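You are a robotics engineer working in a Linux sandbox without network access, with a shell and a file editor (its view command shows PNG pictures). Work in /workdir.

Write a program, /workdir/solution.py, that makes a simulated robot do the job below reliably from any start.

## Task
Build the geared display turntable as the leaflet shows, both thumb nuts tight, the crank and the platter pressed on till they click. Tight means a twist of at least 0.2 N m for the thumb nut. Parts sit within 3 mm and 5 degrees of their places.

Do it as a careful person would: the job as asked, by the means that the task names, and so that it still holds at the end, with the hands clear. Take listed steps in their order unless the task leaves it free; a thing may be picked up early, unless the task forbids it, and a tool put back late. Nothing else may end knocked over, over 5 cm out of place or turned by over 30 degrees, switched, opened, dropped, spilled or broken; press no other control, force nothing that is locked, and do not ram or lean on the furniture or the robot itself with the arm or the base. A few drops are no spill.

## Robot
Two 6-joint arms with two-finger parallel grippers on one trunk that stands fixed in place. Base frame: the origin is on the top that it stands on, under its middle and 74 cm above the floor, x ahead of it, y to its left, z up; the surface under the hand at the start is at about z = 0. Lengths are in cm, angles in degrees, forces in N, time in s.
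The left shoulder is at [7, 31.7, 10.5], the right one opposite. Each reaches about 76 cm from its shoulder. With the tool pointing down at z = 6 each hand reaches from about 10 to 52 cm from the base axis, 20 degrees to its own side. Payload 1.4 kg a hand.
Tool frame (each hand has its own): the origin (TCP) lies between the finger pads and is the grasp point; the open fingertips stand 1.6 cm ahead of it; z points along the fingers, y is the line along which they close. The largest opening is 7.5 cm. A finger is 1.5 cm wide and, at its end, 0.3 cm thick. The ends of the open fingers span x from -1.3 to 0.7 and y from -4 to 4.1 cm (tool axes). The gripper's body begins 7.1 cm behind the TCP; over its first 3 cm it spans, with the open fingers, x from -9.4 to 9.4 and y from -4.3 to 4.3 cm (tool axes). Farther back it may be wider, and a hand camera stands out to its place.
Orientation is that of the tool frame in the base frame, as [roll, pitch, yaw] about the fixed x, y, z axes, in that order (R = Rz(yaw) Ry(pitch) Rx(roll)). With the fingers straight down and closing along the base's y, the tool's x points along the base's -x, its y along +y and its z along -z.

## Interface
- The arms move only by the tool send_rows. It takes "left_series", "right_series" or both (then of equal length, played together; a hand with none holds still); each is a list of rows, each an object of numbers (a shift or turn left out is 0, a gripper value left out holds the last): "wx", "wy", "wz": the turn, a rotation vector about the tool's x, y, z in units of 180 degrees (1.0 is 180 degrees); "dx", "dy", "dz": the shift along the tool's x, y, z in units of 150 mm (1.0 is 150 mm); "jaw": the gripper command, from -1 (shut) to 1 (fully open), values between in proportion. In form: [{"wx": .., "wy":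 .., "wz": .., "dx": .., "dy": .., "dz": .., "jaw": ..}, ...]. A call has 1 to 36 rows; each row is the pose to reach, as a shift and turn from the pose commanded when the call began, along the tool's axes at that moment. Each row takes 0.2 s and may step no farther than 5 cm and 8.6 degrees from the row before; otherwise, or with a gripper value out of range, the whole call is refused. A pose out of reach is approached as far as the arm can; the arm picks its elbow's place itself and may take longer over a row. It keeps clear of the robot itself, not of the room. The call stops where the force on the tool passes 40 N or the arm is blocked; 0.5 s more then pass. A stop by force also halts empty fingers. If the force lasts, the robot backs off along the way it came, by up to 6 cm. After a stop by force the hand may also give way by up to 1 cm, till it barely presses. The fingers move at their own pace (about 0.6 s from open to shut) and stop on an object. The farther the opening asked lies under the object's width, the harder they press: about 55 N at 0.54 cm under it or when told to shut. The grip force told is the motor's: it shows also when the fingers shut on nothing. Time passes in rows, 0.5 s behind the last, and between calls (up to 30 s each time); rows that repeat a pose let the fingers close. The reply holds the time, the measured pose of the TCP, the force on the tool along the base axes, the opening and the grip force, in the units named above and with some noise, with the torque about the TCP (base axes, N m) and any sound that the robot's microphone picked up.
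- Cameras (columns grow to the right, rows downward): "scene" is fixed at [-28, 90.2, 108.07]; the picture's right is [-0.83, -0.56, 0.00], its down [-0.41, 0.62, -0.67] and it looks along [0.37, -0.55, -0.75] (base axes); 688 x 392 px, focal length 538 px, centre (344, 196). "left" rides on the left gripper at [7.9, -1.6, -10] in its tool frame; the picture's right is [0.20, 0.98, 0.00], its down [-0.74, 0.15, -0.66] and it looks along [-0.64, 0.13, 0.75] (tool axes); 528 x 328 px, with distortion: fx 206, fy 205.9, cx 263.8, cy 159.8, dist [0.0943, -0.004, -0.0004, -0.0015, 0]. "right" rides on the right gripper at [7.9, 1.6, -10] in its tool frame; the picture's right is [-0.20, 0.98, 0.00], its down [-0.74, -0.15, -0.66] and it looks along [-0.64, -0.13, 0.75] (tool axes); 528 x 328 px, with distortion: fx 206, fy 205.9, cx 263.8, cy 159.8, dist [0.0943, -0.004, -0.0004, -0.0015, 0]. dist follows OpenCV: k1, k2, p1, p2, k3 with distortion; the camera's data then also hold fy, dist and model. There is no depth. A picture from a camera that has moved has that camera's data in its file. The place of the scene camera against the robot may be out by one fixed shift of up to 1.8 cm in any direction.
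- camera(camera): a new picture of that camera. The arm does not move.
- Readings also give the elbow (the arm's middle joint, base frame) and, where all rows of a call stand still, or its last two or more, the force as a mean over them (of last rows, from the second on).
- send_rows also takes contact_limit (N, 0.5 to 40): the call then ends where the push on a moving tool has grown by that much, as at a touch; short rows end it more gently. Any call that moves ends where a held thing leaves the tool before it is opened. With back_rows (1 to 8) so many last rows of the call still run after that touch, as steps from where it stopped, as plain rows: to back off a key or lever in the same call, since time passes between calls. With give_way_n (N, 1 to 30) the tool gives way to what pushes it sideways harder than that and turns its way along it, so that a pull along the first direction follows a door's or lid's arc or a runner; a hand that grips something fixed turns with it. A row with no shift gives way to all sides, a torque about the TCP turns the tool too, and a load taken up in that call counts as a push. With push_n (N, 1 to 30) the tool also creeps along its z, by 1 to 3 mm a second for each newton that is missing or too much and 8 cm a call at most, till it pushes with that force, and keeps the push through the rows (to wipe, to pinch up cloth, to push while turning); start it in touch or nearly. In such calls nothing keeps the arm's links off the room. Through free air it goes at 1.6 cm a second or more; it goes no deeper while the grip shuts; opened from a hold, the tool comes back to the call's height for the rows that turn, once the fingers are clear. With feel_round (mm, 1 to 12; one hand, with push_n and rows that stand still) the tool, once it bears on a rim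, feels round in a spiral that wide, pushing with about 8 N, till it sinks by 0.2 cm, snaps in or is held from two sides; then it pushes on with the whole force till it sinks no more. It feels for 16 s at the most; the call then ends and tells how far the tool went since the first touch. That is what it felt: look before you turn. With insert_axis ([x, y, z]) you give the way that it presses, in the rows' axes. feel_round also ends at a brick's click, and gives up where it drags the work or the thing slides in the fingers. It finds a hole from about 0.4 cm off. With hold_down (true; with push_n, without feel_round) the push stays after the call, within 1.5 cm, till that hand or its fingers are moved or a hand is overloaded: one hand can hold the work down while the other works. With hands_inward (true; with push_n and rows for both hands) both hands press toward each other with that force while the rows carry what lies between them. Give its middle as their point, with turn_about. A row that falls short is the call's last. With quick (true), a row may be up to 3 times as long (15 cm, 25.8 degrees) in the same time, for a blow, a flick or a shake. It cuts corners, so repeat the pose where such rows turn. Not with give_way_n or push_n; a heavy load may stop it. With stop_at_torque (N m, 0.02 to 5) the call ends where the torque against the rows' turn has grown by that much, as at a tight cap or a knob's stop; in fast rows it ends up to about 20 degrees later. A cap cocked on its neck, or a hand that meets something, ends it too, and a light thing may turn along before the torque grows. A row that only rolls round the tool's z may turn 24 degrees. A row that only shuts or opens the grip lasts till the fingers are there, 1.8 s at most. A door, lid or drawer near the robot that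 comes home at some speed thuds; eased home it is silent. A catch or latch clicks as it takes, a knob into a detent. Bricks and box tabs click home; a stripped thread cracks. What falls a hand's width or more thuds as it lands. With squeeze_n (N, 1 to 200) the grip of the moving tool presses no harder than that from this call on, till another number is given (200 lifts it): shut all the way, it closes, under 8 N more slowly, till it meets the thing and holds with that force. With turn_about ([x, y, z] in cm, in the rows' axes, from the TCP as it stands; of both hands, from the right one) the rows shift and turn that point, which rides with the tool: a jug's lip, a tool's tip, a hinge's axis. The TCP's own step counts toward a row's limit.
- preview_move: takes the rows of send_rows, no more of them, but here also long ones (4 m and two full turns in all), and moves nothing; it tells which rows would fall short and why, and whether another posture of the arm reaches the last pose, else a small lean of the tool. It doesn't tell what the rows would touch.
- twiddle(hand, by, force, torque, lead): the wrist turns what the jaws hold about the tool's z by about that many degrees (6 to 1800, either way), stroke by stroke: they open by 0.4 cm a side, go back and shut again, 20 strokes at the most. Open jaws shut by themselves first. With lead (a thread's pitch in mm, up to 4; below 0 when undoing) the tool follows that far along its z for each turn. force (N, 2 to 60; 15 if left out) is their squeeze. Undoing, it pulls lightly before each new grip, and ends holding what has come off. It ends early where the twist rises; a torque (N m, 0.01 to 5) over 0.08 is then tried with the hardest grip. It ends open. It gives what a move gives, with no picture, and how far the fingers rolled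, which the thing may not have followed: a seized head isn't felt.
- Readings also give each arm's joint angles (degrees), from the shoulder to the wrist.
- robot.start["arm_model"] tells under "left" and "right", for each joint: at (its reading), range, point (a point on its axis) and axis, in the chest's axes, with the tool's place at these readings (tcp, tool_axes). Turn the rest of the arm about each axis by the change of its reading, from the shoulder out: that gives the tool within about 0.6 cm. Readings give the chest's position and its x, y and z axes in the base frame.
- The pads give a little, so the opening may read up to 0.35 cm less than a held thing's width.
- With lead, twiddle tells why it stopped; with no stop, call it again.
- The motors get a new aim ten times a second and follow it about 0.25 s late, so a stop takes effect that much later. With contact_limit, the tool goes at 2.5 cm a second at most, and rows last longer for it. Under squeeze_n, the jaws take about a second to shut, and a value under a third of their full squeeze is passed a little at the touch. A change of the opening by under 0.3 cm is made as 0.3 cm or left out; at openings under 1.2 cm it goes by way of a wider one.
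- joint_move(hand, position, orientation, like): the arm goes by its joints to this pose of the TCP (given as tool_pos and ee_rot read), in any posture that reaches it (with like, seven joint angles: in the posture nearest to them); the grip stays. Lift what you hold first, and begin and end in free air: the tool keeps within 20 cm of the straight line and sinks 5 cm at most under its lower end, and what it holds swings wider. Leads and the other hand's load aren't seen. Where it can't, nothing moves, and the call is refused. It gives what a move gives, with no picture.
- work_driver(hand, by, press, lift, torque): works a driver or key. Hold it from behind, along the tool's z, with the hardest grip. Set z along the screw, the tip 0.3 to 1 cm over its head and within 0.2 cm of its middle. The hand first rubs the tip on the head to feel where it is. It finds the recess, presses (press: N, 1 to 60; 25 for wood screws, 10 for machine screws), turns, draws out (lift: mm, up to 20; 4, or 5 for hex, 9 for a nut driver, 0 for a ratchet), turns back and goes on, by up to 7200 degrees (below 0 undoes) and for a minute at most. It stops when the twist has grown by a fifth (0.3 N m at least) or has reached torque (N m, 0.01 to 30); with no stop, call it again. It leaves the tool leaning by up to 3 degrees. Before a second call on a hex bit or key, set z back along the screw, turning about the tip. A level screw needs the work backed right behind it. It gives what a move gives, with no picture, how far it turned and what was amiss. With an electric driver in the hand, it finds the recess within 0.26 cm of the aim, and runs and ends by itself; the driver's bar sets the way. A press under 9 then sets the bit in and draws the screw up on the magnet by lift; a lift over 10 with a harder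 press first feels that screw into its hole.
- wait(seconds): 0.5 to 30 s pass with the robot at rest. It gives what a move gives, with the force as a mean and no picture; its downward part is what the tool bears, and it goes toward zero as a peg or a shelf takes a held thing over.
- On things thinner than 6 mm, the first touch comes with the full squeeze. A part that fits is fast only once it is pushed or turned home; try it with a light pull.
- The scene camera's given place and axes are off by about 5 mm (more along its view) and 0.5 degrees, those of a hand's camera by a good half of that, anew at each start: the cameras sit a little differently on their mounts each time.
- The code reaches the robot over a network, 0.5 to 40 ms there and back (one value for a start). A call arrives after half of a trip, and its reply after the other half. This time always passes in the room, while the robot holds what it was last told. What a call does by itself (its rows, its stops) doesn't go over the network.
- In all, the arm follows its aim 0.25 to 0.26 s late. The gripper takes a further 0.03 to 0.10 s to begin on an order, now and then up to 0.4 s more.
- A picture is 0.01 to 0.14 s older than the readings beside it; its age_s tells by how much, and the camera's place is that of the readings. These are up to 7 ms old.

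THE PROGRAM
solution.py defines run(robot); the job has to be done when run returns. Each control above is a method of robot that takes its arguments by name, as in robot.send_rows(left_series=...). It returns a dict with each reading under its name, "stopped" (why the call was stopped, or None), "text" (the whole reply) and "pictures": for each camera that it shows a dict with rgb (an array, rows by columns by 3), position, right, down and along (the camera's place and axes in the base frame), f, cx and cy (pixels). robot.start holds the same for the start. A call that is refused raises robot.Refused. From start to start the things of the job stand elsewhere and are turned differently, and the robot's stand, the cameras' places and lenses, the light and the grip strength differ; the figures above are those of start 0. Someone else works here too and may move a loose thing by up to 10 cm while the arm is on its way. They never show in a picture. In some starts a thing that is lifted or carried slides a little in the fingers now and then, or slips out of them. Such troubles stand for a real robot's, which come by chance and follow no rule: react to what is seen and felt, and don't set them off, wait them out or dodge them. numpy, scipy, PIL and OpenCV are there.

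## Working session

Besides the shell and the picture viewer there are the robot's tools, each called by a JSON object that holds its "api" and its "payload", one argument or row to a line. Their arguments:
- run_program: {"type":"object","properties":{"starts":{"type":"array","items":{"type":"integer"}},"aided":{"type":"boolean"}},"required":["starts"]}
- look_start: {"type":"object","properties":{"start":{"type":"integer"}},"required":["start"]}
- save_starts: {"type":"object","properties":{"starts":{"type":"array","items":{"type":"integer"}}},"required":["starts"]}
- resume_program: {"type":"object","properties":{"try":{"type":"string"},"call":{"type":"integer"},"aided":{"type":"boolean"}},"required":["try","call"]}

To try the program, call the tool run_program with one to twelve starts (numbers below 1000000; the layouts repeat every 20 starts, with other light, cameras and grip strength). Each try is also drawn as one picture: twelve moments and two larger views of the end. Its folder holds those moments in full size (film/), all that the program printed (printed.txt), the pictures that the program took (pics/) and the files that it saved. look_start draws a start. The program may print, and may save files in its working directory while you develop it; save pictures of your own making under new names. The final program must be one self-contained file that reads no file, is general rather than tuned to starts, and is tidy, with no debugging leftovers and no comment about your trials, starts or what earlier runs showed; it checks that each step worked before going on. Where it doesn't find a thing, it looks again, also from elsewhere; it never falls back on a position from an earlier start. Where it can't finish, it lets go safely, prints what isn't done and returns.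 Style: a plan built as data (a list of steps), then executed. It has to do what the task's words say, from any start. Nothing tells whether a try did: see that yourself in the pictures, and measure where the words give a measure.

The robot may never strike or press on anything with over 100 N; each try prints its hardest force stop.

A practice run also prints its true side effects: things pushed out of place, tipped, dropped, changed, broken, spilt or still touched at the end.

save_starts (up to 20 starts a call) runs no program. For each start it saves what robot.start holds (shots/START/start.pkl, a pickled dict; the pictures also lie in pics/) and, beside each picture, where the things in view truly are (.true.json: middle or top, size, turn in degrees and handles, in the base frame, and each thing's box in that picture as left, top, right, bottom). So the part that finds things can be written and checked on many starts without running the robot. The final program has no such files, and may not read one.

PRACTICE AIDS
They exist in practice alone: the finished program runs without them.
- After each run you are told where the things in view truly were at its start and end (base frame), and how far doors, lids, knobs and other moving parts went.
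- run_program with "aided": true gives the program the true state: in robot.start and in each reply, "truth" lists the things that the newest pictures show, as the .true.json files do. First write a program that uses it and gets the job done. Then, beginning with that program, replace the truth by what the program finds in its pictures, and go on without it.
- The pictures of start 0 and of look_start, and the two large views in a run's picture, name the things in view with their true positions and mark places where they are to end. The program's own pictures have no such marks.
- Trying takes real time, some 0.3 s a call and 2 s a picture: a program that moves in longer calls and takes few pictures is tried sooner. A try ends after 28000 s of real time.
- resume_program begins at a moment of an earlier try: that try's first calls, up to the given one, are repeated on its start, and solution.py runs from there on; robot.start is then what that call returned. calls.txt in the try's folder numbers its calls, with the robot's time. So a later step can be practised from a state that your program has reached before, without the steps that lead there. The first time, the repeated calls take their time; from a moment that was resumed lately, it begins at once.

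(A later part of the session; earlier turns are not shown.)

View /workdir/v/sheet.png

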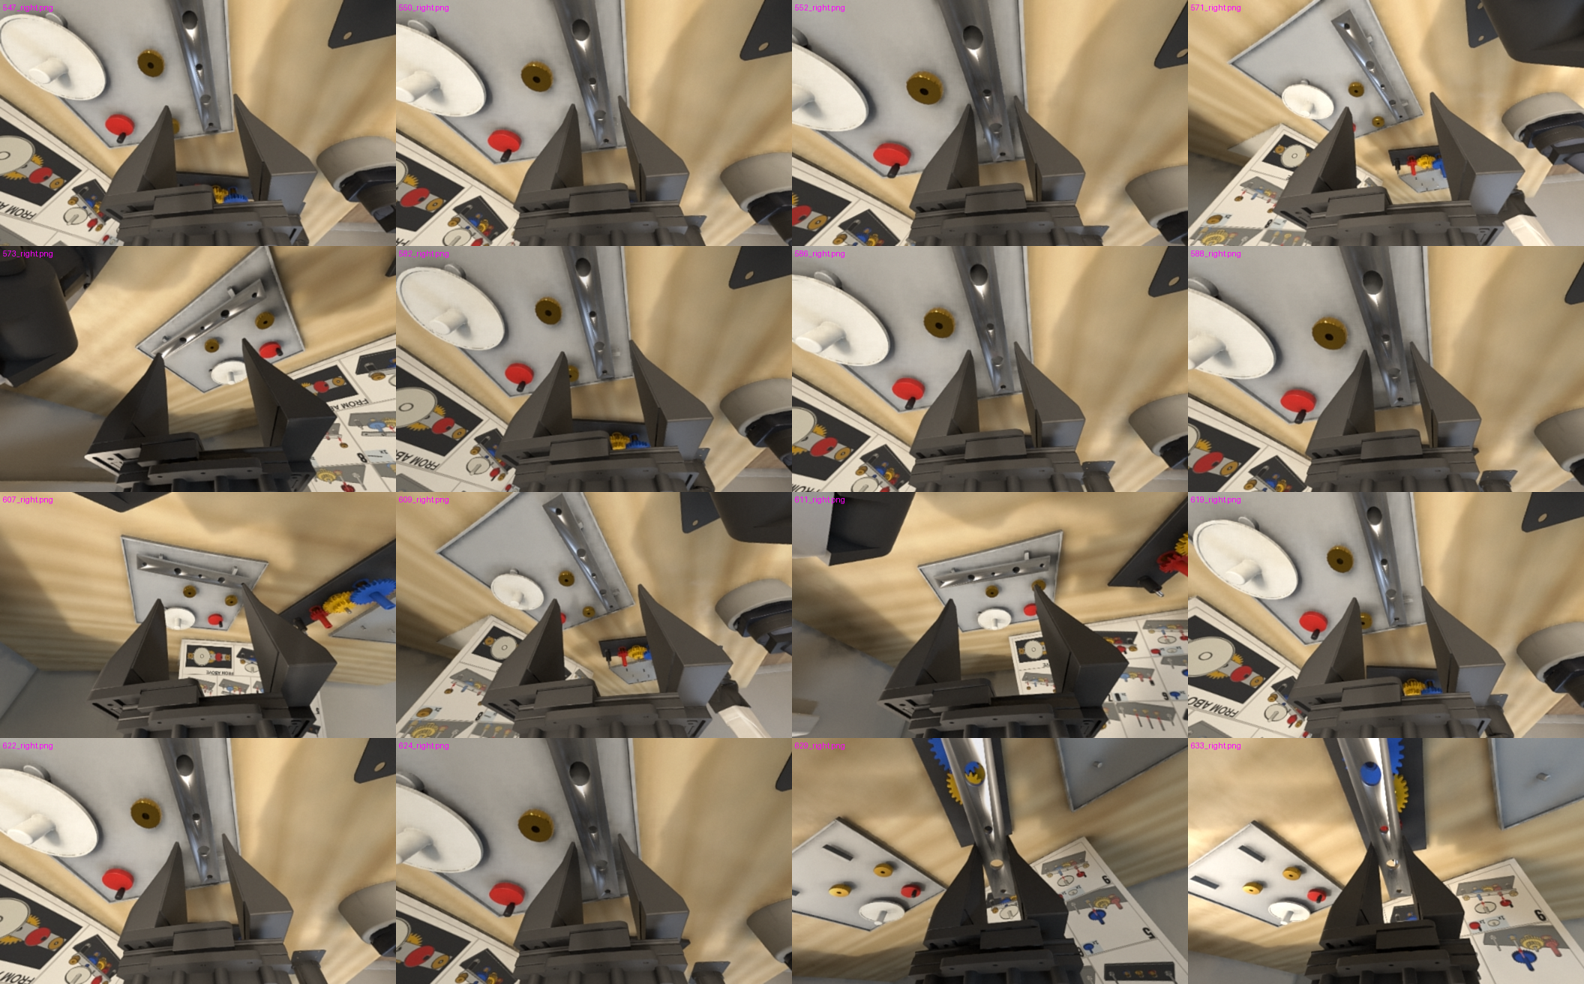

